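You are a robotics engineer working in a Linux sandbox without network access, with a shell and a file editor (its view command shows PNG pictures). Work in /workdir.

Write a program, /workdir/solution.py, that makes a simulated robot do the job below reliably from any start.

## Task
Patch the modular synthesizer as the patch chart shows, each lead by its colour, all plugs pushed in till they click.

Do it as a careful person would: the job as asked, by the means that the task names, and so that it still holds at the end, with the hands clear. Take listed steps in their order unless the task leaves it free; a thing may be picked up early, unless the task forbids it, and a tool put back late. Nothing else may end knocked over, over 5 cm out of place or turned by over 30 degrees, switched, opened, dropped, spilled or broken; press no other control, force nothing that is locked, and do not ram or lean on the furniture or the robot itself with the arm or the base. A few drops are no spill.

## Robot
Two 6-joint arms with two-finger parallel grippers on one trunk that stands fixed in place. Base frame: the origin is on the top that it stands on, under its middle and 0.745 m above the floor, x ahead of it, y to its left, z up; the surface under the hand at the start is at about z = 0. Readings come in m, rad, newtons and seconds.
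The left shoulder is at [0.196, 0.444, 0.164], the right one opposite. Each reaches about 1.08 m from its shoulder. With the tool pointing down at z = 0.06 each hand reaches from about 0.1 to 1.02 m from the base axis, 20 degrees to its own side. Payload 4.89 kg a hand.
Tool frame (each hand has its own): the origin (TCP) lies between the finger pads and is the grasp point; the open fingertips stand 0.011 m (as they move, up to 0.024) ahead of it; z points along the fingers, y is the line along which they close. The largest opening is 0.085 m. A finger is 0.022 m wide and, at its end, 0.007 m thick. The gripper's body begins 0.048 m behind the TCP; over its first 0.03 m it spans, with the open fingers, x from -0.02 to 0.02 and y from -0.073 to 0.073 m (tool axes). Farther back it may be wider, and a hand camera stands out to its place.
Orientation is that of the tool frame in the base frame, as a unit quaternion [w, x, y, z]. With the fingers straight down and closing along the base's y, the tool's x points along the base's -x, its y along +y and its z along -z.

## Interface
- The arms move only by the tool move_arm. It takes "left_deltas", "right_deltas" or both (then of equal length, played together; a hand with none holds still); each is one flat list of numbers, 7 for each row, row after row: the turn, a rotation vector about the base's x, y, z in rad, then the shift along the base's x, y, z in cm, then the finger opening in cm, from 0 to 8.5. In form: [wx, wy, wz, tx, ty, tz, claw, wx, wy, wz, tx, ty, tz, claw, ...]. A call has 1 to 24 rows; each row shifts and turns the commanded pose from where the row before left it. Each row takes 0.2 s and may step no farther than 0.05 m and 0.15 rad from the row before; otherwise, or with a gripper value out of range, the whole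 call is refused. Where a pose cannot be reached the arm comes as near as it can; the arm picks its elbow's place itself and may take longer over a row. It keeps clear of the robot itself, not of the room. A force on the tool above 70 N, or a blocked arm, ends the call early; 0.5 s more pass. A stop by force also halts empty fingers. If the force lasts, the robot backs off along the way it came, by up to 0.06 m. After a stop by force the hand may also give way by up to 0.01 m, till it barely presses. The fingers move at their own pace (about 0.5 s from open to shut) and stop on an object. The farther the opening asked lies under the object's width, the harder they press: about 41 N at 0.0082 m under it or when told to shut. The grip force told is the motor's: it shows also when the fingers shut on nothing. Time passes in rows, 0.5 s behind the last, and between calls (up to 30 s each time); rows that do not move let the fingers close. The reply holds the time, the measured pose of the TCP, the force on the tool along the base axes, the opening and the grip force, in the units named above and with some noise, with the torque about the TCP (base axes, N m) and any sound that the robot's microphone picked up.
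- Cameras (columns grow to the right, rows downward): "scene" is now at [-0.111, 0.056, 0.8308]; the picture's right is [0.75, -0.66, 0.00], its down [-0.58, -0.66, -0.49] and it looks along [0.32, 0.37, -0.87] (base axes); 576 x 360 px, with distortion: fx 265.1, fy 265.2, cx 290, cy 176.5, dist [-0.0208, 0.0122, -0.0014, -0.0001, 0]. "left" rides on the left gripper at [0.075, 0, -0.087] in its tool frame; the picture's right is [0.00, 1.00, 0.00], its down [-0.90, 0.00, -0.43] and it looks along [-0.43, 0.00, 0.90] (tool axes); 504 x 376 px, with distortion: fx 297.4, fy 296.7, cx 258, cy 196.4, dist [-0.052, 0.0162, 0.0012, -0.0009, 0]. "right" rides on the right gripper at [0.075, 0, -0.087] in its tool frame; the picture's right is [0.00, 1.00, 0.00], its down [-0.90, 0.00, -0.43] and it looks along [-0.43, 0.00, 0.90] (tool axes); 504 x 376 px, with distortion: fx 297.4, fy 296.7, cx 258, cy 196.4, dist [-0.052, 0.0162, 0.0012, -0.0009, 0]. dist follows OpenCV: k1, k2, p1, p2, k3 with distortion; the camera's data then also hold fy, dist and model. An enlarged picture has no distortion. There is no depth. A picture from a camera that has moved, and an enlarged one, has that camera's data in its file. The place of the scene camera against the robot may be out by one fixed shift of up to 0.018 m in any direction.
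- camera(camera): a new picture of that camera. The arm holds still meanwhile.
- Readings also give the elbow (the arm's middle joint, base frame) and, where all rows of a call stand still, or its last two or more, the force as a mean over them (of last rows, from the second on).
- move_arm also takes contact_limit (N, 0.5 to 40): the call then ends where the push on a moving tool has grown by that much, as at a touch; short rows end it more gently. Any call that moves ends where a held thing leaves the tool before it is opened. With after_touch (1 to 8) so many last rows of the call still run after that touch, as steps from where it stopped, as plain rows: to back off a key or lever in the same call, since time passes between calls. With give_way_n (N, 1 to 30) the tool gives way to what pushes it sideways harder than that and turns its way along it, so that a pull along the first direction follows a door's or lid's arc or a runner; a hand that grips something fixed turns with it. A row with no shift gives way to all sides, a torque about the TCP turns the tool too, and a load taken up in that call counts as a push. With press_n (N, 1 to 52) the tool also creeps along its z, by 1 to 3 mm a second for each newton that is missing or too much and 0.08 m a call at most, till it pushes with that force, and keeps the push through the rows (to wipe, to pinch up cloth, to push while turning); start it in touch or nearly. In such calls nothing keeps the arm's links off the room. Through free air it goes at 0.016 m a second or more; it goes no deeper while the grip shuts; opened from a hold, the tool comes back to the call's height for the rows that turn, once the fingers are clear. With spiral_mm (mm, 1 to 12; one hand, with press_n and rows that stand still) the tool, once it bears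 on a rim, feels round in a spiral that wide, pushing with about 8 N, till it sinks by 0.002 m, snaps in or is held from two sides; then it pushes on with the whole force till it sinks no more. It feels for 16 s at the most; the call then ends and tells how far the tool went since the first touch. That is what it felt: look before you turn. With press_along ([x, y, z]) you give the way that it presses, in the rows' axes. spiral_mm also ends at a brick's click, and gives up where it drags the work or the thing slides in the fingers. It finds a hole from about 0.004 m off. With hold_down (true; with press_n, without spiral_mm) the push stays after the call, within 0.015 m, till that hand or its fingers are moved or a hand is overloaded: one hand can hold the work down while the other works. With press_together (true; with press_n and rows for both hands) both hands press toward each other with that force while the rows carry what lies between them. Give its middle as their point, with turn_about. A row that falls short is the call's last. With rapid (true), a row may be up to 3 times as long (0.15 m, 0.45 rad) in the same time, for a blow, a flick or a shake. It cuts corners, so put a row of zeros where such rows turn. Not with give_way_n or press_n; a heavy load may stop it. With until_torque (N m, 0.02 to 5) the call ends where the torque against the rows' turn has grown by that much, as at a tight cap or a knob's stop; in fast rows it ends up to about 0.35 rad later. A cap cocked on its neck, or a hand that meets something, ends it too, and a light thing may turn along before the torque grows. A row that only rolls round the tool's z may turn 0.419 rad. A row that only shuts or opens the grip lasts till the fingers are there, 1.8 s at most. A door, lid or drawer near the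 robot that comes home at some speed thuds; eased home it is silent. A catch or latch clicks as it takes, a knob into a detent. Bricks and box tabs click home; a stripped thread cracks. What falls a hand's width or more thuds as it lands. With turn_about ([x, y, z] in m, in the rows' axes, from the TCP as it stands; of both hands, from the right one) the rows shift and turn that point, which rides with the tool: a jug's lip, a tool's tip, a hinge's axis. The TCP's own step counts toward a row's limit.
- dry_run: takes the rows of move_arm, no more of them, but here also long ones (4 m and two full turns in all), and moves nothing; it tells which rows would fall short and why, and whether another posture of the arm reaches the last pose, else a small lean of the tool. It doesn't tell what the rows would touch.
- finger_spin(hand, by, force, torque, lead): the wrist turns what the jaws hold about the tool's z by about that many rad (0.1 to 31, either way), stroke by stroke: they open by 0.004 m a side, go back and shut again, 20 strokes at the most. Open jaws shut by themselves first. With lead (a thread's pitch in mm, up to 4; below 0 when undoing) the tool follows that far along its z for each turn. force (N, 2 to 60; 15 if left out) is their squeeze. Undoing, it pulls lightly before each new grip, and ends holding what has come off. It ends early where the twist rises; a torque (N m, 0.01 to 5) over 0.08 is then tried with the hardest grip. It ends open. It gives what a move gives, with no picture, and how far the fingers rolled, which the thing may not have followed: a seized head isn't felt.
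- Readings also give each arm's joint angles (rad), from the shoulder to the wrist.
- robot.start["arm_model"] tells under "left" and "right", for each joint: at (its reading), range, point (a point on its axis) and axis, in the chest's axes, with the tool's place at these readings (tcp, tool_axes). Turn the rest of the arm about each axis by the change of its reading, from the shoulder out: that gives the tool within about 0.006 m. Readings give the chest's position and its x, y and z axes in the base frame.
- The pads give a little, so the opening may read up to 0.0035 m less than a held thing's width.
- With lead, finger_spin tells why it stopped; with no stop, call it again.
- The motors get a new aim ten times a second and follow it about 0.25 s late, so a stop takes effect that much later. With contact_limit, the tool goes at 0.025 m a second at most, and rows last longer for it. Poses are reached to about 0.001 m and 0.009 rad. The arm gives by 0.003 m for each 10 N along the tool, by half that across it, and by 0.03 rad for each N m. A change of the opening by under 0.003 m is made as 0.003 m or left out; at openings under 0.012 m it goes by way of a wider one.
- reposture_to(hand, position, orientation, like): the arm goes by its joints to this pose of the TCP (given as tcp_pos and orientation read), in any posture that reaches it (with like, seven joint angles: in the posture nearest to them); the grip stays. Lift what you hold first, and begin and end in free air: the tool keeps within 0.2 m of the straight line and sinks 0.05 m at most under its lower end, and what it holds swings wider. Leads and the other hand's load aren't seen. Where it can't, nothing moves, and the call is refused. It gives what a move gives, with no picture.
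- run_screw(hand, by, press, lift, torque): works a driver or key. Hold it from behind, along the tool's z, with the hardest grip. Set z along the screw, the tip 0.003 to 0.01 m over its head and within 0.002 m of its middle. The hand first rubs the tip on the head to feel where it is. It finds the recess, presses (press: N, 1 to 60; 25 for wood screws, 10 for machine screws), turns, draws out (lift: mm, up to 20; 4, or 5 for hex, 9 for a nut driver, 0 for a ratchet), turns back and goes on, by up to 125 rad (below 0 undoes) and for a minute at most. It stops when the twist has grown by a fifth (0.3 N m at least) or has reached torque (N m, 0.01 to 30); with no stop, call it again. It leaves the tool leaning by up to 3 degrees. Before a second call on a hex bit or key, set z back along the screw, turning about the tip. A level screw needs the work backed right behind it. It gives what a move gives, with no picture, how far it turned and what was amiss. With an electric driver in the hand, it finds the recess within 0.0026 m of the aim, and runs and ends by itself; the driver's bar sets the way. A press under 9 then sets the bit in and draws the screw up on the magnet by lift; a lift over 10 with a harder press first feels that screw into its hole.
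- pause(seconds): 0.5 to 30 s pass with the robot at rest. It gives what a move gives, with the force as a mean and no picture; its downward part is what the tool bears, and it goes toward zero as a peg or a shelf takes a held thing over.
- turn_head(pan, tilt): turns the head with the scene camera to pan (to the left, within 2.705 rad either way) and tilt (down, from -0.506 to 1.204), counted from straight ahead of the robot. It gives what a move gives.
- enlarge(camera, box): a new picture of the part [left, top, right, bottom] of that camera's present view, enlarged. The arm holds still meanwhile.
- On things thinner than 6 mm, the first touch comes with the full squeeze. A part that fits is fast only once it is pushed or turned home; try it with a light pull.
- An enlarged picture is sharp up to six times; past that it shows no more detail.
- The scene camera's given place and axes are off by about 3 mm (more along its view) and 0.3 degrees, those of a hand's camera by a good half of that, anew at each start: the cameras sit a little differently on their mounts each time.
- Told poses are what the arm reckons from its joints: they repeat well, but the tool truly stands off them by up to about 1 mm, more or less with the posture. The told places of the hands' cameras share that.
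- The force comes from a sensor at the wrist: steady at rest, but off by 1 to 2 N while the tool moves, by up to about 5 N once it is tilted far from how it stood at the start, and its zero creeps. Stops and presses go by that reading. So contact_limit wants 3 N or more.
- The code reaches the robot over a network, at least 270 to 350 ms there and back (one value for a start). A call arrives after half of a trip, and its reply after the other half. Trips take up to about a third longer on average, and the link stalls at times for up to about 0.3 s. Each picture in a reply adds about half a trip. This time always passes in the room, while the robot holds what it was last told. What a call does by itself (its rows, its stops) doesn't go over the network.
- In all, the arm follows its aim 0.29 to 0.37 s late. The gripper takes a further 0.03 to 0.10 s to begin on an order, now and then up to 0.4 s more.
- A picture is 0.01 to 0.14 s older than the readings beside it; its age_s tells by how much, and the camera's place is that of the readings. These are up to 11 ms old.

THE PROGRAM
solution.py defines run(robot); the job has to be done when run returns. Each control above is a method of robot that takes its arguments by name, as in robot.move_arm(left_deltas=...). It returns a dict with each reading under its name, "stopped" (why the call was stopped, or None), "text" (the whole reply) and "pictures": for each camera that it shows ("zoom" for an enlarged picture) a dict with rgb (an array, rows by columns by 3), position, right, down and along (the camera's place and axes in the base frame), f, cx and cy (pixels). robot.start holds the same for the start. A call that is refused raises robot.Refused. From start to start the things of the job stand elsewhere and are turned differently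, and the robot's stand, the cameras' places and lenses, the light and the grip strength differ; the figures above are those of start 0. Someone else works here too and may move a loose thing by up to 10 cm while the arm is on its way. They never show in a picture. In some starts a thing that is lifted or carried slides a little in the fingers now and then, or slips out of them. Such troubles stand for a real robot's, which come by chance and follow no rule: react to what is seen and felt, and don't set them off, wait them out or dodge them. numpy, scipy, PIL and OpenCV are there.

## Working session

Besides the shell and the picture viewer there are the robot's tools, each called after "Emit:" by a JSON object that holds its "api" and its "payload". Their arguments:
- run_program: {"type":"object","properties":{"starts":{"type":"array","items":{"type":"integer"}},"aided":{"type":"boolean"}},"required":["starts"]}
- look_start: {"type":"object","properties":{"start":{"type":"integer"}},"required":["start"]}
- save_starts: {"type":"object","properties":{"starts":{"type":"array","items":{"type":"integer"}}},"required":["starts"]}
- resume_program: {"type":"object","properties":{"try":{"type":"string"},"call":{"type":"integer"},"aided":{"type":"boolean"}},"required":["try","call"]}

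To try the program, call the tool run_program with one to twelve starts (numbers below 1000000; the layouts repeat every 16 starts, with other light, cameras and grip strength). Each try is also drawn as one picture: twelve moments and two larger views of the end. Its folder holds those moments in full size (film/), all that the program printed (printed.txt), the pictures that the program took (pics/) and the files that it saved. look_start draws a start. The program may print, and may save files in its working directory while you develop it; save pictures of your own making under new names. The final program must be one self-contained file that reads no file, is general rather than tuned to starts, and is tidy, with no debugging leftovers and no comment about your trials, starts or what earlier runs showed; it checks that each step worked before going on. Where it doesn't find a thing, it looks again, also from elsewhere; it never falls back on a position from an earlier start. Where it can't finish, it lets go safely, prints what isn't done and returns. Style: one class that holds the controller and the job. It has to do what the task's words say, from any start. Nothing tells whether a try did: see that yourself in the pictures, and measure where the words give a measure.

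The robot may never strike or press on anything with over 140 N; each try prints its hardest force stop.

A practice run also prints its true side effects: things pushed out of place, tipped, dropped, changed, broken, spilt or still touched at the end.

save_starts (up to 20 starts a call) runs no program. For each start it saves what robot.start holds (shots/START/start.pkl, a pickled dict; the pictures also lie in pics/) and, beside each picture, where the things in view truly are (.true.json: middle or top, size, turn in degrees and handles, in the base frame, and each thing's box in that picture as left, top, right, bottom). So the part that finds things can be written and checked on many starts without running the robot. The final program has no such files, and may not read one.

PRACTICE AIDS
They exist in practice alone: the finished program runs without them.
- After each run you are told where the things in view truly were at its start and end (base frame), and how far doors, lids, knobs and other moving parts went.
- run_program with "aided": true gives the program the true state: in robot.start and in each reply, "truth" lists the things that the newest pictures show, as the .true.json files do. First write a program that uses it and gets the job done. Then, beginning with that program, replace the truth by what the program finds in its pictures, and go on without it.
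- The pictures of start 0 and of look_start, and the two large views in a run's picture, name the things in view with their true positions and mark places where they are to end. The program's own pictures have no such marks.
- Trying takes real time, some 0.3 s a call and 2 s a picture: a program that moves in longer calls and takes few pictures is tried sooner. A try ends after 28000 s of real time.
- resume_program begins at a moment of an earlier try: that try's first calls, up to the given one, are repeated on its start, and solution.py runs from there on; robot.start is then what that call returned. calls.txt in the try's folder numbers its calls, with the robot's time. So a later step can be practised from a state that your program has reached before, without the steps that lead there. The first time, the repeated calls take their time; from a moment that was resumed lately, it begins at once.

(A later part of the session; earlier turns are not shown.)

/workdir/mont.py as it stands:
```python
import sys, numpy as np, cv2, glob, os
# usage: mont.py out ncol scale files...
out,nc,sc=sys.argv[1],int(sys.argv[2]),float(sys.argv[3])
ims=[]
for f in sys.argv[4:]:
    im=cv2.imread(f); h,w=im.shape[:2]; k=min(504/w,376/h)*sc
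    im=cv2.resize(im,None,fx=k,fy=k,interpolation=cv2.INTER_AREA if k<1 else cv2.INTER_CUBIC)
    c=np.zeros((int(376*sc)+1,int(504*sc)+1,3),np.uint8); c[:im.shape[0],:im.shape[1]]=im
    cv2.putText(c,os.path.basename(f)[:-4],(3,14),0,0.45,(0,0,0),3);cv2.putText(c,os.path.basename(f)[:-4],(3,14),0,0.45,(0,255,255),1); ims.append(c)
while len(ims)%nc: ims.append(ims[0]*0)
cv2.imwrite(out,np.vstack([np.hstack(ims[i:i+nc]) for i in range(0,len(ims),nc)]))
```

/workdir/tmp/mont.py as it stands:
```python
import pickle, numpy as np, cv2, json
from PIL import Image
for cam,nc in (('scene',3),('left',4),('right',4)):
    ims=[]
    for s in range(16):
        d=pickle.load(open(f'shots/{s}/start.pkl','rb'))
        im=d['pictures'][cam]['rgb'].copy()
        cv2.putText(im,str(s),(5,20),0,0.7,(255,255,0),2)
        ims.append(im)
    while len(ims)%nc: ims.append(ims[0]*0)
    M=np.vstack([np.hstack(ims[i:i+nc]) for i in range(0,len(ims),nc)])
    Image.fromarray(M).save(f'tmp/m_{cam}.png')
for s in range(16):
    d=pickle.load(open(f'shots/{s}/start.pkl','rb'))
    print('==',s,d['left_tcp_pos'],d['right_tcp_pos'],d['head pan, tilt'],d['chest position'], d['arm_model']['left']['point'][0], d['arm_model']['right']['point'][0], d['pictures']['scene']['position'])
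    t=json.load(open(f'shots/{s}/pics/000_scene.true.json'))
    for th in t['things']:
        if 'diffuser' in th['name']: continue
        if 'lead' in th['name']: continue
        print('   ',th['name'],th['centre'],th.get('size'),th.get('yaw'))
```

```bash
cd /workdir && sed -n 420,960p solution.py
```

```text
    def stretch(self, positions, rotations):
        """How much of a tethered cord's slack these poses of the left hand take."""
        return np.linalg.norm(positions + rotations @ (self.hold[0] - TAIL * self.hold[1]) - self.tether, axis=-1)

    def plan(self, hand, goal):
        """A path in joint space that keeps clear of everything, and within the cord's reach if tethered."""
        start = self.joints(hand)
        need = min(0.01, self.leeway(hand, np.array([start, goal])).min() - 0.001)
        refusals = 0
        for route in self.routes(hand, start, goal):
            if np.isnan(route).any():
                continue
            path = self.joint_path([start, *route, goal], 0.06)
            if hand == "left" and self.hold is not None and self.tether is not None:
                stretch = self.stretch(*self.forward(hand, path)[:2])
                if stretch.max() > max(SLACK, stretch[0], stretch[-1]) + 0.005:
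                    continue
            if self.leeway(hand, path).min() >= need:
                if self.allowed(hand, path):
                    return self.joint_path([start, *route, goal], 0.004)
                refusals += 1
                if refusals == 4:
                    break
        raise NoWay(f"no free way for the {hand} arm")

    def travel(self, hand, position, rotation, speed=1.0):
        """Takes the tool to a pose by a planned path."""
        goal = self.inverse(hand, position, rotation)
        if self.leeway(hand, goal) < -0.02:
            raise NoWay(f"a pose is out of the {hand} arm's reach")
        path = self.plan(hand, goal)
        positions, rotations, _ = self.forward(hand, path)
        chain = Rotation.from_matrix(rotations)
        effort = np.max([np.linalg.norm(np.diff(positions, axis=0), axis=1) / 0.04,
                         (chain[1:] * chain[:-1].inv()).magnitude() / 0.125,
                         np.abs(np.diff(path, axis=0)).max(1) / 0.14], 0).cumsum() / speed
        marks = np.linspace(0, effort[-1], int(effort[-1]) + 2)[1:]
        rows = np.minimum(np.searchsorted(effort, marks) + 1, len(path) - 1)
        reply = self.follow(hand, positions[rows], rotations[rows])
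        if reply["stopped"] or np.linalg.norm(self.pose(hand)[0] - position) > 0.01:
            raise Trouble(f"the {hand} arm did not arrive ({reply['stopped']})")

    def travel_to_best(self, hand, positions, rotations, costs):
        """Takes the tool to the cheapest of these poses that it can get to, and returns its index."""
        order = [k for k in np.argsort(costs) if np.isfinite(costs[k])]
        for k in order[:3] + order[3::max(len(order) // 5, 1)]:
            try:
                self.travel(hand, positions[k], rotations[k])
                return k
            except NoWay:
                continue
        raise NoWay(f"the {hand} arm finds no pose that will do")

    def rest(self, hand):
        """Takes a hand up and out of the way."""
        if np.linalg.norm(self.pose(hand)[0] - REST[hand]) > 0.01:
            self.travel(hand, REST[hand], frame(-UP, -X if hand == "left" else -Y))

    def back_off(self, hand, by=0.06):
        """Opens the fingers and draws the hand back along its own axis, if there is room."""
        self.grip(hand, OPEN)
        position, rotation = self.pose(hand)
        positions = position - np.outer([0, by], rotation[:, 2])
        here, there = self.leeway(hand, self.inverse(hand, positions, np.array([rotation] * 2)))
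        if there > min(here, 0):
            self.line(hand, positions[1], step=0.015)

    def varied(self, costs):
        """Costs with a share of chance in them, so that what has failed is not just repeated."""
        return costs + self.random.normal(0, 0.08 * min(self.setbacks, 3), len(costs))

    # ------------------------------------------------------------------ pictures

    def look(self, target=None, width=None):
        """A picture of the left hand's camera: all of its view, or this many metres round a target."""
        rows, columns = self.lens["rgb"].shape[:2]
        size = np.array([columns, rows], float)
        position, rotation = self.pose("left")
        middle, half, depth = size / 2, size / 2, (position + rotation @ self.eye)[2]
        if target is not None:
            x, y, depth = (rotation.T @ (target - position) - self.eye) @ self.eye_axes
            half = half * np.clip(self.lens["f"] * width / depth / columns, 1 / 6, 1)
            middle = np.array([self.lens["cx"], self.lens["cy"]]) + self.lens["f"] * np.array([x, y]) / depth
            middle = np.clip(middle, half, size - half)
        box = np.clip([middle - half, middle + half], 0, size).ravel().tolist()
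        view = self.call("enlarge", camera="left", box=box)["pictures"]["zoom"]
        return dict(view, scale=view["f"] / depth)

    def camera(self, view, error=None):
        """Where the camera of a view stood and its axes, with the error of its mount taken out."""
        error = self.eye_error if error is None else error
        axes = np.column_stack([view["right"], view["down"], view["along"]])
        return view["position"] + axes @ error[:3], axes @ turn(error[3:])

    def project(self, view, points, error=None):
        origin, axes = self.camera(view, error)
        p = (points - origin) @ axes
        return view["f"] * p[..., :2] / np.maximum(p[..., 2:], 1e-3) + [view["cx"], view["cy"]]

    def ray(self, view, pixels):
        origin, axes = self.camera(view)
        return origin, unit((pixels - np.array([view["cx"], view["cy"]])) / view["f"] @ axes[:, :2].T + axes[:, 2])

    def aim(self, target, distance, sight=-UP, turns=np.radians(np.arange(-180, 180, 20))):
        """Takes the camera to this distance from a target, looking about this way, the hand turned by one of these."""
        slant, azimuth, yaw = grid((0, 0.15, 0.3, 0.5), np.radians(np.arange(0, 360, 45)), turns)
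        sights = unit(unit(sight) + slant[:, None] * heading(azimuth))
        rotations = frame(sights, -heading(yaw)) @ frame(self.eye_axes @ [0, -0.2, 1], X).T
        positions = target - distance * sights - rotations @ self.eye
        joints = self.inverse("left", positions, rotations)
        centres, radii, part = self.body("left", joints)
        arm, thick = centres[:, part < WRIST_1] - target, radii[part < WRIST_1]
        nearest = np.clip(dot(arm, sights[:, None]), -distance, 0)[..., None] * sights[:, None]
        in_sight = np.maximum(0.05 - (np.linalg.norm(arm - nearest, axis=-1) - thick).min(1), 0)
        in_cords = np.maximum(0.05 - (self.jack_distance(arm + target, 0.1) - thick).min(1), 0) if self.seated else 0
        costs = np.nan_to_num(5 * slant + np.abs(joints - self.joints("left")).max(1) + 50 * in_sight + 30 * in_cords)
        costs[(self.leeway("left", joints) < 0.008) | ((slant == 0) & (azimuth > 0))] = np.inf
        self.travel_to_best("left", positions, rotations, costs)

    def set_white(self, view):
        """Takes the camera's colour cast from the grey things in a view."""
        rgb = view["rgb"].reshape(-1, 3).astype(float)
        top = rgb.max(1)
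        grey = rgb[(top > 60) & (top < 230) & (rgb.min(1) > 0.78 * top)]
        if len(grey) > 1000:
            self.white = np.median(grey / grey.mean(1, keepdims=True), 0)

    def tint(self, view, colour):
        """How surely each pixel of a view has a lead's colour, from 0 to 1."""
        if colour not in view:
            rgb = np.minimum(view["rgb"] / self.white * self.white.max() / 255, 1)
            rgb = cv2.GaussianBlur(rgb.astype(np.float32), (0, 0), 0.6)
            hue, saturation, value = cv2.split(cv2.cvtColor(rgb, cv2.COLOR_RGB2HSV))
            middle, tolerance = COLOURS[colour]
            saturation *= (np.clip((tolerance - np.abs((hue - middle + 180) % 360 - 180)) / 4, 0, 1)
                           * np.clip((value - 0.05) / 0.05, 0, 1))
            peak = np.minimum(cv2.dilate(saturation, np.ones((7, 7))), 0.8)
            glare = np.sort(rgb, 2)[..., 1] > 0.95
            tint = np.clip((saturation - np.where(glare, 0.14, np.maximum(0.58 * peak, 0.22))) / 0.12, 0, 1)
            view[colour] = np.maximum(tint, self.highlights((value > 0.95) & (tint < 0.8), tint > 0.5, view["scale"]))
        return view[colour]

    @staticmethod
    def highlights(pale, coloured, scale):
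        """Those pale patches that fit on a plug and that its colour borders on for a good part."""
        count, patches, stats, _ = cv2.connectedComponentsWithStats(pale.astype(np.uint8))
        grown = cv2.dilate(patches.astype(np.float32), np.ones((3, 3))).astype(int)
        border = (grown > 0) & ~pale
        bordered = np.bincount(grown[border], coloured[border] - 0.35, count) > 0
        return (bordered & (stats[:, cv2.CC_STAT_AREA] < 0.0004 * scale ** 2))[patches]

    # ------------------------------------------------------------------ the synthesizer and its chart

    @staticmethod
    def drawn(points):
        """Where the chart's drawing has points of the panel, in the chart's frame."""
        return DRAWING_MIDDLE + DRAWING_SCALE * (points[:, :1] * heading(0, CHART_LEAN) + points[:, 1:2] * Y)

    def match_modules(self, view, on_chart):
        """Finds the light and dark modules, on the panel or in the chart's drawing: the score and the place."""
        def pattern(cell):
            u, v = grid(np.arange(-0.08 + cell / 2, 0.08, cell), np.arange(-0.17 + cell / 2, 0.17, cell))
            points = np.column_stack([u, v, np.full(len(u), PANEL_Z)])
            shade = np.where(np.floor(v / MODULE) % 2 == 1, 1.0, 0.2)
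            shade[np.linalg.norm(points[:, None] - KNOBS, axis=-1).min(1) < 0.008] = 0.2
            shade[(np.abs(v) > 2 * MODULE) | (np.abs(u) > 0.074)] = 1.0 if on_chart else 0.3
            return self.drawn(points) if on_chart else points, unit(shade - shade.mean())

        def scores(points, shade, middles, yaw):
            seen = sample(grey, self.project(view, placed(points, (0, 0, yaw)) + middles[:, None] * [1, 1, 0]))
            inside = np.isfinite(seen)
            seen = np.nan_to_num(seen - np.nansum(seen, 1, keepdims=True) / np.maximum(inside.sum(1, keepdims=True), 1))
            return seen @ shade / (np.linalg.norm(seen, axis=1) + 1.0)

        grey = gaussian_filter(view["rgb"].mean(2), 1.5)
        rows, columns = grey.shape
        origin, rays = self.ray(view, np.column_stack(grid(np.arange(0.15 * columns, 0.85 * columns, 8),
                                                           np.arange(0.1 * rows, 0.85 * rows, 8))))
        rays = rays[rays[:, 2] < -0.3]
        middles = origin + rays * ((DRAWING_MIDDLE[2] if on_chart else PANEL_Z) - origin[2]) / rays[:, 2:]
        yaws = np.radians(np.arange(-48, 49, 8))
        for cell, step in ((0.0132, 0.003), (0.004, 0.0007), (0.003, 0)):
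            table = np.array([scores(*pattern(cell), middles, yaw) for yaw in yaws])
            best_yaw, best = np.unravel_index(table.argmax(), table.shape)
            place = np.r_[middles[best, :2], yaws[best_yaw]]
            offsets = step * np.arange(-4, 5)
            middles, yaws = middles[best] + np.column_stack(grid(offsets, offsets, [0])), place[2] + 8 * offsets
        return table.max(), place

    def read_chart(self, view, place):
        """The chart's leads in the legend's order, each as its colour and two jacks; None if unclear."""
        offsets = np.arange(-0.004, 0.0041, 0.001)
        shifts = np.column_stack(grid(offsets, offsets, [0]))
        disc = np.vstack([r * heading(np.linspace(0, 2 * np.pi, 8, endpoint=False)) for r in (0.001, 0.002)])

        def cover(spots, colour):
            points = (spots[:, None, None] + shifts[:, None] + disc).reshape(-1, 3)
            seen = sample(self.tint(view, colour), self.project(view, placed(self.drawn(points), place)), 0)
            return seen.reshape(len(spots), len(shifts), -1).mean(-1)

        dots = np.array([cover(JACKS, colour) for colour in COLOURS])
        dots = dots[..., dots.max(0).sum(0).argmax()]
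        dots = dots > np.maximum(0.4 * dots.max(1, keepdims=True), 0.2)
        rows = np.array([cover(LEGEND, colour).mean(1) for colour in COLOURS])
        order = rows.argmax(0)
        if (dots.sum(1) != 2).any() or dots.sum(0).max() > 1:
            return None
        if len(set(order)) < len(COLOURS) or rows.max(0).min() < 0.4:
            return None
        return [(list(COLOURS)[k], np.flatnonzero(dots[k]).tolist()) for k in order]

    def find_marks(self, view, place, marks, reach=0.016):
        """The pixels of those of these jacks and knobs that a view shows within reach of where they are expected."""
        def round_about(radius):
            return sample(grey, self.project(view, centres[:, None] + radius * circle))

        def contrast(difference):
            return np.tanh(np.nan_to_num(difference)).mean(1)

        grey = gaussian_filter(view["rgb"].mean(2), 0.7)
        circle = heading(np.linspace(0, 2 * np.pi, 32, endpoint=False))
        found = {}
        for mark, centre in zip(marks, placed(MARKS[marks], place)):
            if np.isnan(sample(grey, self.project(view, centre + 0.008 * circle))).any():
                continue
            band = np.clip(1.2 * np.linalg.norm(centre - view["position"]) / view["f"], 0.0004, 0.001)
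            for offsets in (np.arange(-reach, reach, 0.0005), np.linspace(-0.0005, 0.0005, 15)):
                centres = centre + np.column_stack(grid(offsets, offsets, [0]))
                if mark < len(JACKS):
                    scores = sum(np.abs(contrast((round_about(r - band) - round_about(r + band)) / 40))
                                 for r in (RING, HOLE))
                else:
                    ground = round_about(DIAL - 2 * band) + round_about(DIAL + 2 * band)
                    scores = 2 * np.abs(contrast((2 * round_about(DIAL) - ground) / 20))
                best = scores.argmax()
                centre = centres[best]
            if scores[best] > 0.9:
                found[mark] = self.project(view, centre)
        return found

    def fit_panel(self, views, place, calibrate=False):
        """Fits the synthesizer's place to its marks and, if asked, the camera's mount too. None if too few agree."""
        free = [mark for mark in range(len(MARKS)) if mark not in self.seated]
        seen = [(view, marks) for view in views if (marks := self.find_marks(view, place, free))]

        def misses(p):
            error = p[3:] if calibrate else None
            return np.vstack([(self.project(view, placed(MARKS[list(marks)], p), error) - list(marks.values()))
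                              * np.linalg.norm(view["position"] - [p[0], p[1], PANEL_Z]) / view["f"]
                              for view, marks in seen])

        def residuals(p):
            return np.r_[misses(p).ravel() / 0.0003, p[3:] / np.repeat([0.001, 0.002], 3)[:len(p) - 3]]

        if sum(len(marks) for _, marks in seen) < 3:
            return None
        start = np.r_[place, self.eye_error] if calibrate else place
< truncated lines 258-293 >
...p.cos(angles) * forward + np.sin(angles) * sideways
        points = rims[(normals @ self.project(view, rims).T).argmax(1)]
        sides = [(s, BARREL_RADIUS) for s in np.arange(0.002, 0.0225, 0.002)]
        sides += [(s, np.interp(s, *SLEEVE_RIMS.T)) for s in (0.03, 0.0315, 0.033, 0.0345)]
        return (np.vstack([points] + [front - s * axis + sign * r * across for s, r in sides for sign in (1, -1)]),
                np.vstack([normals] + [sideways, -sideways] * len(sides)))

    def find_edges(self, view, colour, points, normals, reach):
        """Where the colour ends near outline points: the pixels, and which of them were found."""
        scale = view["f"] / np.linalg.norm(points[0] - view["position"])
        offsets = np.linspace(-1, 1, 41) * max(reach * scale, 2.5)
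        pixels = self.project(view, points)
        lines = pixels[:, None] + offsets[:, None] * normals[:, None]
        step, tint = 0.7 * normals[:, None], self.tint(view, colour)
        channels = gaussian_filter(view["rgb"].astype(float), (0.8, 0.8, 0)).transpose(2, 0, 1)
        changes = [sample(channel, lines - step) - sample(channel, lines + step) for channel in channels]
        fall = np.nan_to_num(np.linalg.norm(changes, axis=0))
        fall *= (sample(tint, lines - 4 * step, 0) > 0.3) & (sample(tint, lines + 4 * step, 1) < 0.7)
        peak = fall.max(1, keepdims=True)
        weight = np.maximum(fall - 0.7 * peak, 0) * (np.abs(offsets - offsets[fall.argmax(1), None]) < 2) + 1e-9
        found = (peak[:, 0] > 3) & (np.abs(fall.argmax(1) - 20) < 20)
        return pixels + (weight @ offsets / weight.sum(1))[:, None] * normals, found

    def fit_plug(self, views, colour, front, axis, shifts, turns):
        """Refines a plug's pose; shifts and turns hold, as rows, how far it may well be off. Gives the score too."""
        def moved(p):
            middle = front - BARREL / 2 * axis + p[..., :3] @ shifts
            pointing = turn(p[..., 3:] @ turns) @ axis
            return middle + BARREL / 2 * pointing, pointing

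        best = np.zeros(6)
        for spread in (1.2, 0.8, 0.5, 0.3, 0.2, 0.1):
            tries = np.vstack([best, best + spread * self.random.normal(size=(500, 6))])
            best = tries[(self.plug_score(views, colour, *moved(tries)) - 0.008 * dot(tries, tries)).argmax()]
        for reach in (0.002, 0.001, 0.0006):
            here, pointing = moved(best)
            matches = []
            for view in views:
                points, normals = self.outline(view, here, pointing)
                edges, found = self.find_edges(view, colour, points, normals, reach)
                body = (points[found] - here) @ turn(best[3:] @ turns)
                noise = 0.4 + 0.00015 * view["f"] / np.linalg.norm(here - view["position"])
                matches.append((view, body, normals[found] / noise, edges[found]))

            def residuals(p):
                origin, rotation = moved(p)[0], turn(p[3:] @ turns)
                return np.concatenate([dot(self.project(view, origin + body @ rotation.T) - edges, normals)
                                       for view, body, normals, edges in matches] + [p])

            best = least_squares(residuals, best, loss="soft_l1").x
        front, axis = moved(best)
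        return self.plug_score(views, colour, front[None], axis[None])[0], front, axis

    def support(self, points):
        """The height of what lies under points: the panel or the table."""
        return PANEL_Z * (np.abs(local(points, self.synth))[..., :2] < CASE[:2]).all(-1)

    def spot_plugs(self, views, colour):
        """The loose plugs of a colour in the first view, placed with the help of the others; the likeliest first."""
        view, stereo = views[0], len(views) > 1
        mask = cv2.morphologyEx((self.tint(view, colour) > 0.5).astype(np.uint8), cv2.MORPH_CLOSE, np.ones((2, 2)))
        scale = view["f"] / view["position"][2]
        for jack in (j for j, c in self.seated.items() if c == colour):
            foot, top = self.project(view, placed(JACKS[jack] + [0 * UP, 0.028 * UP], self.synth))
            if np.abs([foot, top]).max() < 1e4:
                cv2.line(mask, foot.astype(int).tolist(), top.astype(int).tolist(), 0, int(0.02 * scale) + 1)
        thickness = cv2.GaussianBlur(cv2.distanceTransform(mask, cv2.DIST_L2, 5), (0, 0), 0.002 * scale)
        found = []
        for _ in range(30):
            row, column = np.unravel_index(thickness.argmax(), thickness.shape)
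            radius = thickness[row, column]
            if radius < 0.0024 * scale:
                break
            cv2.circle(thickness, (int(column), int(row)), int(max(3.5 * radius, 0.016 * scale)), 0, -1)
            origin, ray = self.ray(view, np.array([column, row]))
            heights = BARREL_RADIUS + np.arange(0.15, -0.001, -0.005)
            middles = origin + ray * (heights[:, None] - origin[2]) / min(ray[2], -0.1)
            aloft = heights - BARREL_RADIUS - self.support(middles)
            possible = np.logical_and.accumulate((self.chart_distance(middles) > 0) & (aloft > -0.001))
            possible &= (box_distance(middles, *BENCH) < 0) & (stereo | (aloft < 0.001))
            if not possible.any():
                continue
            tilts = np.radians([0, -25, 25, -50, -75] if stereo else [0])
            k, azimuth, tilt, slide = grid(np.flatnonzero(possible), np.radians(np.arange(0, 360, 12)), tilts,
                                           (-0.004, 0, 0.004))
            axes = heading(azimuth, tilt)
            fronts = middles[k] + (BARREL / 2 + slide[:, None]) * axes
            scores = self.plug_score(views, colour, fronts, axes)
            best = (scores - 0.5 * aloft[k] - 0.05 * np.abs(tilt)).argmax()
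            if scores[best] > 0.5:
                found.append((scores[best], fronts[best], axes[best]))
        found.sort(key=lambda plug: -plug[0])
        middles = [front - BARREL / 2 * axis for _, front, axis in found]
        return [plug for k, plug in enumerate(found)
                if all(np.linalg.norm(middles[k] - m) > 0.024 for m in middles[:k])]

    def trace_cord(self, views, colour, front, axis):
        """Points of a plug's cord, a STRIDE apart from the sleeve on, as far as two of the views show it."""
        def seen(points):
            return np.array([sample(ridge, self.project(view, points), 0) for ridge, view in zip(ridges, views)])

        ridges = [gaussian_filter(self.tint(view, colour), CORD_RADIUS * view["scale"]) for view in views]
        paths, scores = (front - np.outer([PLUG_BODY - STRIDE, PLUG_BODY], axis))[None], np.zeros(1)
        for _ in range(11):
            k = self.random.integers(len(paths), size=8000)
            bends = self.random.normal(0, 0.25, (len(k), 3))
            points = paths[k, -1] + STRIDE * unit(unit(paths[k, -1] - paths[k, -2]) + bends)
            buried = self.obstacle_distance(points) < 0
            totals = scores[k] + np.minimum(seen(points), 0.68).mean(0) - 0.2 * dot(bends, bends) - buried
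            best = totals.argsort()[-300:]
            paths, scores = np.concatenate([paths[k[best]], points[best, None]], 1), totals[best]
        path = paths[-1, 1:]
        return path[np.logical_and.accumulate((seen(path) > 0.4).sum(0) > 1)]

    def front_edge(self, view, colour, front, axis):
        """How far a plug's front lies ahead of where it is expected, along its axis, and how clearly it shows."""
        points, normals = self.outline(view, front, axis)
        forward = unit(np.diff(self.project(view, np.array([front, front + PIN * axis])), axis=0)[0])
        arc = normals @ forward > 0.45
        slides = np.arange(-0.014, 0.014, 0.0001)
        pixels = self.project(view, points[arc] + slides[:, None, None] * axis)
        millimetre = 0.001 * view["f"] / np.linalg.norm(front - view["position"]) * normals[arc]
        tint = self.tint(view, colour)
        inside, outside = (np.mean([sample(tint, pixels + d * millimetre, 0) for d in steps], 0)
                           for steps in ((-0.15, -0.4, -1, -2.5), (0.15, 0.4, 1)))
        clearness = (inside - outside).mean(1)
        return slides[clearness.argmax()], clearness.max()

    def cord_at(self, foot):
        """Whether a cord runs between the held plug and its jack. One that merely hides the gap looks too thick."""
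        view = self.look(foot, 0.06)
        swing, height = grid(np.radians(np.arange(-70, 71, 5)), np.linspace(0.002, self.plug_height() - 0.002, 3))
        nearest = 0.0065 * unit((view["position"] - foot) * [1, 1, 0])
        pixels = self.project(view, foot + turn(np.outer(swing, UP)) @ nearest + np.outer(height, UP))
        radius = CORD_RADIUS * view["scale"]
        disc = cv2.getStructuringElement(cv2.MORPH_ELLIPSE, (2 * int(radius) + 1,) * 2)
        covered = 0
        for colour in COLOURS:
            inside = cv2.distanceTransform((self.tint(view, colour) > 0.5).astype(np.uint8), cv2.DIST_L2, 5) / radius
            covered += np.mean((sample(inside, pixels, 0) > 0.5) & (sample(cv2.dilate(inside, disc), pixels, 0) < 1.25))
        return covered > 0.08

    def check_hold(self, colour):
        """Looks whether the plug in the left hand has slid along itself; notes it and returns how far."""
        position, rotation = self.pose("left")
        front, axis = position + rotation @ self.hold[0], rotation @ self.hold[1]
        view = self.look(front - 0.008 * axis, 0.085)
        slide, clearness = self.front_edge(view, colour, front, axis)
        if not self.holds("left", BARREL_RADIUS):
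            raise Trouble(f"the {colour} plug has slipped from the fingers")
        if clearness < 0.65 or abs(slide) < 0.0012:
            return 0.0
        self.hold = self.hold[0] + slide * self.hold[1], self.hold[1]
        return abs(slide)

    # ------------------------------------------------------------------ finding things

    def overviews(self, middle, sight):
        """Yields wide views of a place and of its surroundings."""
        for dx, dy in ((0, 0), (0, 0.12), (0, -0.12), (0.1, 0), (-0.08, 0), (0.08, 0.2), (0.08, -0.2)):
            with suppress(NoWay):
                self.aim(middle + [dx, dy, 0], 0.44, sight, turns=(0, -0.3, 0.3))
                yield self.look()

    def find_chart(self):
        """Finds the chart and, the first time, reads the leads from it."""
        self.chart = None
        for view in self.overviews(np.array([0.49, 0.46, 0.11]), 0.4 * X - UP):
            self.set_white(view)
            score, place = self.match_modules(view, on_chart=True)
            if score > 0.7 and not self.leads:
                middle = placed(self.drawn(np.array([[-0.06, 0.01]])), place)[0]
                self.leads = self.read_chart(self.look(middle, 0.42), place) or []
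            if score > 0.7 and self.leads:
                self.chart = place
                return
        raise Trouble("the patch chart cannot be read")

    def find_synth(self):
        """Finds the synthesizer from above, then measures its jacks, and the camera's mount, from close by."""
        for view in self.overviews(np.array([0.3, 0.45, PANEL_Z]), 0.15 * X - UP):
            score, place = self.match_modules(view, on_chart=False)
            place = self.fit_panel([self.look(placed(PANEL_Z * UP, place), 0.38)], place)
            if score < 0.5 or place is None:
                continue
            self.synth, views = place, []
            for y, turns in ((0.08, [0]), (-0.08, [0]), (0.08, [-1.5, -1.2, -0.9]), (-0.08, [1.5, 1.2, 0.9])):
                target = placed(np.array([-0.025, y, PANEL_Z]), place)
                with suppress(NoWay):
                    self.aim(target, 0.28 + 0.06 * bool(self.seated), turns=turns)
                    views.append(self.look(target, 0.2))
            place = self.fit_panel(views, place, calibrate=True)
            if place is not None:
                self.synth = place
                return
        raise Trouble("the synthesizer is not to be found")

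    def survey(self):
        """Looks whether the chart and the synthesizer stand where they stood; finds them if not."""
        chart_stands, place = False, None
        if self.chart is not None and self.synth is not None:
            middle, legend = placed(PANEL_Z * UP, self.synth), placed(self.drawn(LEGEND), self.chart)
            with suppress(NoWay):
                self.aim(0.5 * (middle + legend.mean(0)), 0.5, 0.1 * X - UP, turns=(0, -0.3, 0.3))
                place = self.fit_panel([self.look(middle, 0.38)], self.synth)
                view = self.look(legend.mean(0), 0.2)
                swatches = [sample(cv2.dilate(self.tint(view, colour), np.ones((21, 21))), pixel[None], 0)[0]
                            for (colour, _), pixel in zip(self.leads, self.project(view, legend))]
                chart_stands = np.median(swatches) > 0.5
        if not chart_stands:
            self.find_chart()
        if place is None:
            self.find_synth()
        else:
            self.synth = place

    def side_views(self, middle, axis, distance, width):
        """Yields views of a place from across a plug's axis, then from along it, wherever nothing is in the way."""
        across = unit(np.cross(UP, axis))
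        across *= np.sign(dot(across, middle - self.pose("left")[0]) + 1e-9)
        along = np.cross(UP, across)
        for lean in (across, -across, along, -along):
            sight = 0.3 * lean - UP
            if self.obstacle_distance(middle - np.outer(np.arange(0.02, 0.2, 0.01), sight)).min() > 0.004:
                with suppress(NoWay):
                    self.aim(middle, distance, sight)
                    yield self.look(middle, width)

    def measure_plug(self, colour, front, axis):
        """Looks at a spotted plug from two sides or more; returns its front, its axis and the views, or None."""
        rated = []
        for view in self.side_views(front - BARREL / 2 * axis, axis, 0.23, 0.15):
            rated.append((max([plug[0] for plug in self.spot_plugs([view], colour)], default=0), view))
            rated.sort(key=lambda pair: -pair[0])
            if len(rated) < 2:
                continue
            views = [view for _, view in rated[:2]]
            for _, front, axis in self.spot_plugs(views, colour):
                turns = 0.12 * frame(axis, UP).T * [[1], [1], [0.01]]
                score, front, axis = self.fit_plug(views, colour, front, axis, 0.003 * np.eye(3), turns)
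                in_jack = axis[2] < -0.6 and np.linalg.norm(placed(JACKS, self.synth) - front, axis=1).min() < PIN
                if score > 0.7 and self.obstacle_distance(front - BARREL / 2 * axis) > 0.002 and not in_jack:
                    return front, axis, views
            if rated[0][0] < 0.6 - 0.05 * self.setbacks:
                break
        return None

    def note_clutter(self, view, colour):
        """Notes where a view has the leads of other colours lying."""
```

```bash
cd /workdir && sed -n 1330,1508p solution.py
```

```text
        rotations = np.array([rotation] * len(heights))
        swings = 0.012 * heading(np.pi / 4 * np.arange(len(heights)) + self.random.uniform(0, 2 * np.pi))
        swings[self.leeway("left", self.inverse("left", positions + swings, rotations), NARROW) < 0] = 0
        self.follow("left", positions + swings, rotations, contact_limit=8)

    def enter(self, foot, side):
        """Stands the held plug's pin in a jack, feeling for the hole if need be. Tells whether it went in."""
        self.reach("left", *gripping(foot + (PIN + 0.004) * UP, -UP, side, self.hold))
        self.shift("left", -0.012 * UP, step=0.001, contact_limit=7)
        for _ in range(2):
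            if self.plug_height() > PIN - 0.003:
                self.press(12, spiral_mm=4)
        return self.plug_height() <= PIN - 0.003

    def seat(self, colour, jack, side):
        """Puts the held plug in the jack below it, with no cord under it, and lets go. False if it is still held."""
        foot, clicks = placed(JACKS[jack], self.synth), self.clicks
        for repeat in range(3):
            if repeat or self.refusals[jack]:
                self.circle_down(foot, side)
            if not self.enter(foot, side):
                return False
            if repeat == 2 or self.clicks > clicks or not self.cord_at(foot) or not self.draw_out():
                break
        self.press_home([] if self.clicks > clicks else [20, 30, 40])
        if self.clicks == clicks:
            self.refusals[jack] += 1
            if self.plug_height() > PIN / 2 or (self.refusals[jack] == 1 and self.draw_out()):
                return False
        self.let_go()
        self.seated[jack] = colour
        if self.clicks == clicks:
            self.silent.add(jack)
            self.push_again(jack, [25, 35, 45, 52])
        return True

    def insert(self, colour, jack, partner):
        """Takes the held plug to a jack and plugs it in. False if it is still held."""
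        away = unit(JACKS[jack] - JACKS[partner]) @ turn(self.synth[2] * UP).T
        sides, costs = self.sides(jack, self.hold, (-0.3 if self.tether is None else 0.5) * away)
        if np.isinf(costs).all():
            return False
        foot = placed(JACKS[jack], self.synth)
        positions, rotations = gripping(foot + 0.06 * UP, -UP, sides, self.hold)
        if self.tether is None:     # it stays low, so that the lead's other plug stays on the table
            self.lay_out(sides[costs.argmin()], self.inverse("left", positions, rotations)[costs.argmin()])
            k = self.travel_to_best("left", positions, rotations, costs)
        else:
            k = self.travel_to_best("left", positions + (OVER_CORDS - 0.06) * UP, rotations, costs)
            self.reach("left", positions[k], step=0.012)
        place = self.fit_panel([self.look(foot, 0.2)], self.synth)
        if place is None:
            place = self.fit_panel([self.look(foot, 0.3)], self.synth)
        if place is None:
            raise Trouble("the synthesizer is no longer where it was")
        self.synth = place
        slide = self.check_hold(colour)
        hover = placed(JACKS[jack] + (PIN + 0.012) * UP, place)
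        self.reach("left", *gripping(hover, -UP, sides[k], self.hold), step=0.015)
        if slide + self.check_hold(colour) < 0.005 and self.seat(colour, jack, sides[k]):
            return True
        self.shift("left", 0.05 * UP, step=0.01)
        return False

    def push_again(self, jack, forces, height=0.004):
        """Pushes on the back of a plug that stands this far out of its jack."""
        colour, hold = self.seated.pop(jack), hold_for(*SLEEVE_GRIP)
        sides, costs = self.sides(jack, hold, 0)
        self.seated[jack] = colour
        positions, rotations = gripping(placed(JACKS[jack] + height * UP, self.synth), -UP, sides, hold)
        k = self.travel_to_best("left", positions - 0.08 * rotations[..., 2], rotations, costs)
        self.reach("left", positions[k], step=0.02, contact_limit=10)
        if self.grip("left", 0) < 0.004:
            raise Trouble(f"the fingers missed the {colour} plug")
        if self.press_home(forces):
            self.silent.discard(jack)
        self.let_go()
        self.pushes[jack] += 1

    def plug_in(self, colour, jack, partner):
        """Fetches a loose plug of a lead and puts it in a jack; partner is the lead's other jack."""
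        self.survey()
        self.tether = placed(JACKS[partner], self.synth) + TAIL * UP if partner in self.seated else None
        self.end = np.sign(JACKS[[jack, partner], 1].sum())
        self.fetch(colour)
        beyond = placed(np.array([0.02, 0.27 * self.end, 0.22]), self.synth)
        near = beyond if self.tether is None else self.tether + 0.1 * UP
        for repeat in range(3):
            self.pass_to_right(colour, near)
            square = self.take_from_right(colour)
            if (square or repeat) and self.insert(colour, jack, partner):
                return
            self.setbacks += 1
        raise Trouble(f"the {colour} plug does not find its jack")

    # ------------------------------------------------------------------ the job

    def clear_hands(self):
        """Gets both hands empty and out of the way, laying down what they hold."""
        if self.hold is not None and self.has_lead():
            order, loaded = ("right", "left"), "left"
        else:
            order, loaded, self.hold = HANDS, "right" if self.holds("right", PIN_RADIUS) else None, None
        for hand in order:
            with suppress(Trouble):
                if hand == loaded:
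                    self.put_down(hand)
            if hand == "left":
                self.hold = None
            with suppress(Trouble):
                if self.claw[hand] == 0 or self.pose(hand)[0][2] < REST[hand][2] - 0.01:
                    self.back_off(hand)
            with suppress(Trouble):
                self.rest(hand)
        with suppress(Trouble):
            self.rest(order[0])

    def attempt(self, step, *arguments):
        """Runs a step; if that fails, says why and clears the hands. Returns what the step gives, or None."""
        try:
            return step(*arguments)
        except (Trouble, ValueError) as trouble:    # a fit with nothing to go on raises the latter
            print(f"Setback: {trouble}.")
            self.setbacks += 1
            self.clear_hands()
            return None

    def patch(self, colour, jacks):
        """Plugs in both ends of a lead, the one nearer an end of the synthesizer first."""
        self.setbacks = 0
        while self.setbacks < 6:
            jack, partner = sorted(jacks, key=lambda j: (j in self.seated, -abs(JACKS[j, 1])))
            if jack in self.seated:
                return
            self.attempt(self.plug_in, colour, jack, partner)

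    def review(self):
        """Inspects the patch and pushes in what stands out. Tells whether all was in order."""
        self.survey()
        heights = {**dict.fromkeys(self.silent, 0.004), **self.inspect()}
        faults = {jack: height for jack, height in heights.items() if height > PROUD + 0.0005 * self.pushes[jack]}
        for jack, height in faults.items():
            if height > PIN:
                del self.seated[jack]
                self.silent.discard(jack)
                self.pushes[jack] = 0
            else:
                self.push_again(jack, [25] if height < 0.0025 else [25, 35, 45, 52], height)
        return not faults and len(self.seated) == 2 * len(self.leads)

    def work(self):
        """Does the job, and prints what is left undone."""
        for hand in HANDS:
            self.claw[hand] = OPEN
            self.shift(hand, max(0.36 - self.pose(hand)[0][2], 0) * UP)
        self.attempt(self.rest, "right")
        done = False
        for _ in range(4):
            if not self.leads:
                self.attempt(self.survey)
            for colour, jacks in self.leads:
                self.patch(colour, jacks)
            done = bool(self.seated) and self.attempt(self.review)
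            if done:
                break
        self.clear_hands()
        missing = [colour for colour, jacks in self.leads if not all(jack in self.seated for jack in jacks)]
        if done:
            print("The synthesizer is patched.")
        elif not self.leads:
            print("Not done: the chart could not be read, so nothing is patched.")
        elif missing:
            print(f"Not done: these leads are not plugged in at both ends: {', '.join(missing)}.")
        else:
            print("Not sure: every lead is plugged in, but not every plug was seen to be home.")


def run(robot):
    Patcher(robot).work()
```

```bash
cd /workdir && python3 mont.py tmp/end102.png 4 0.7 $(ls runs/040_start102/pics/*.png | tail -8) && python3 mont.py tmp/end106.png 4 0.7 $(ls runs/040_start106/pics/*.png | tail -8) && echo ok
```

```text
ok
```

View /workdir/tmp/end102.png

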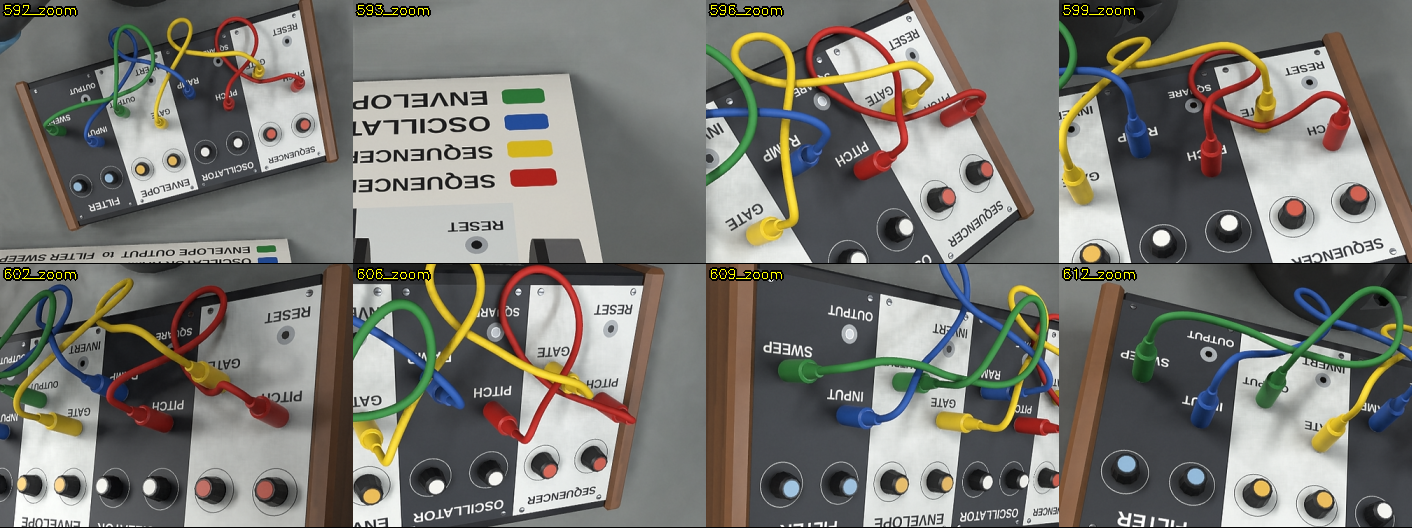

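View /workdir/tmp/end106.png

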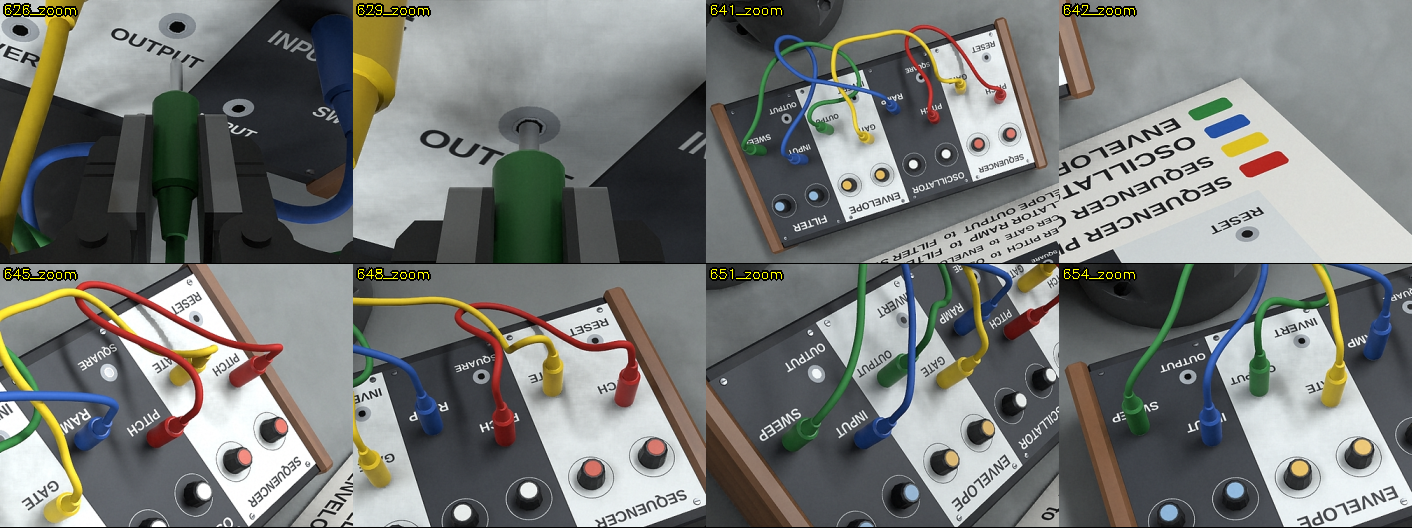

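```bash
cd /workdir && python3 mont.py tmp/endx.png 4 0.7 runs/040_start101/pics/{580,584,587,593}_zoom.png $(ls runs/040_start105/pics/*.png | tail -9 | sed -n '1p;3p;4p;9p') runs/040_start107/pics/{605,609,612,624}_zoom.png && echo ok
```

```text
ok
```

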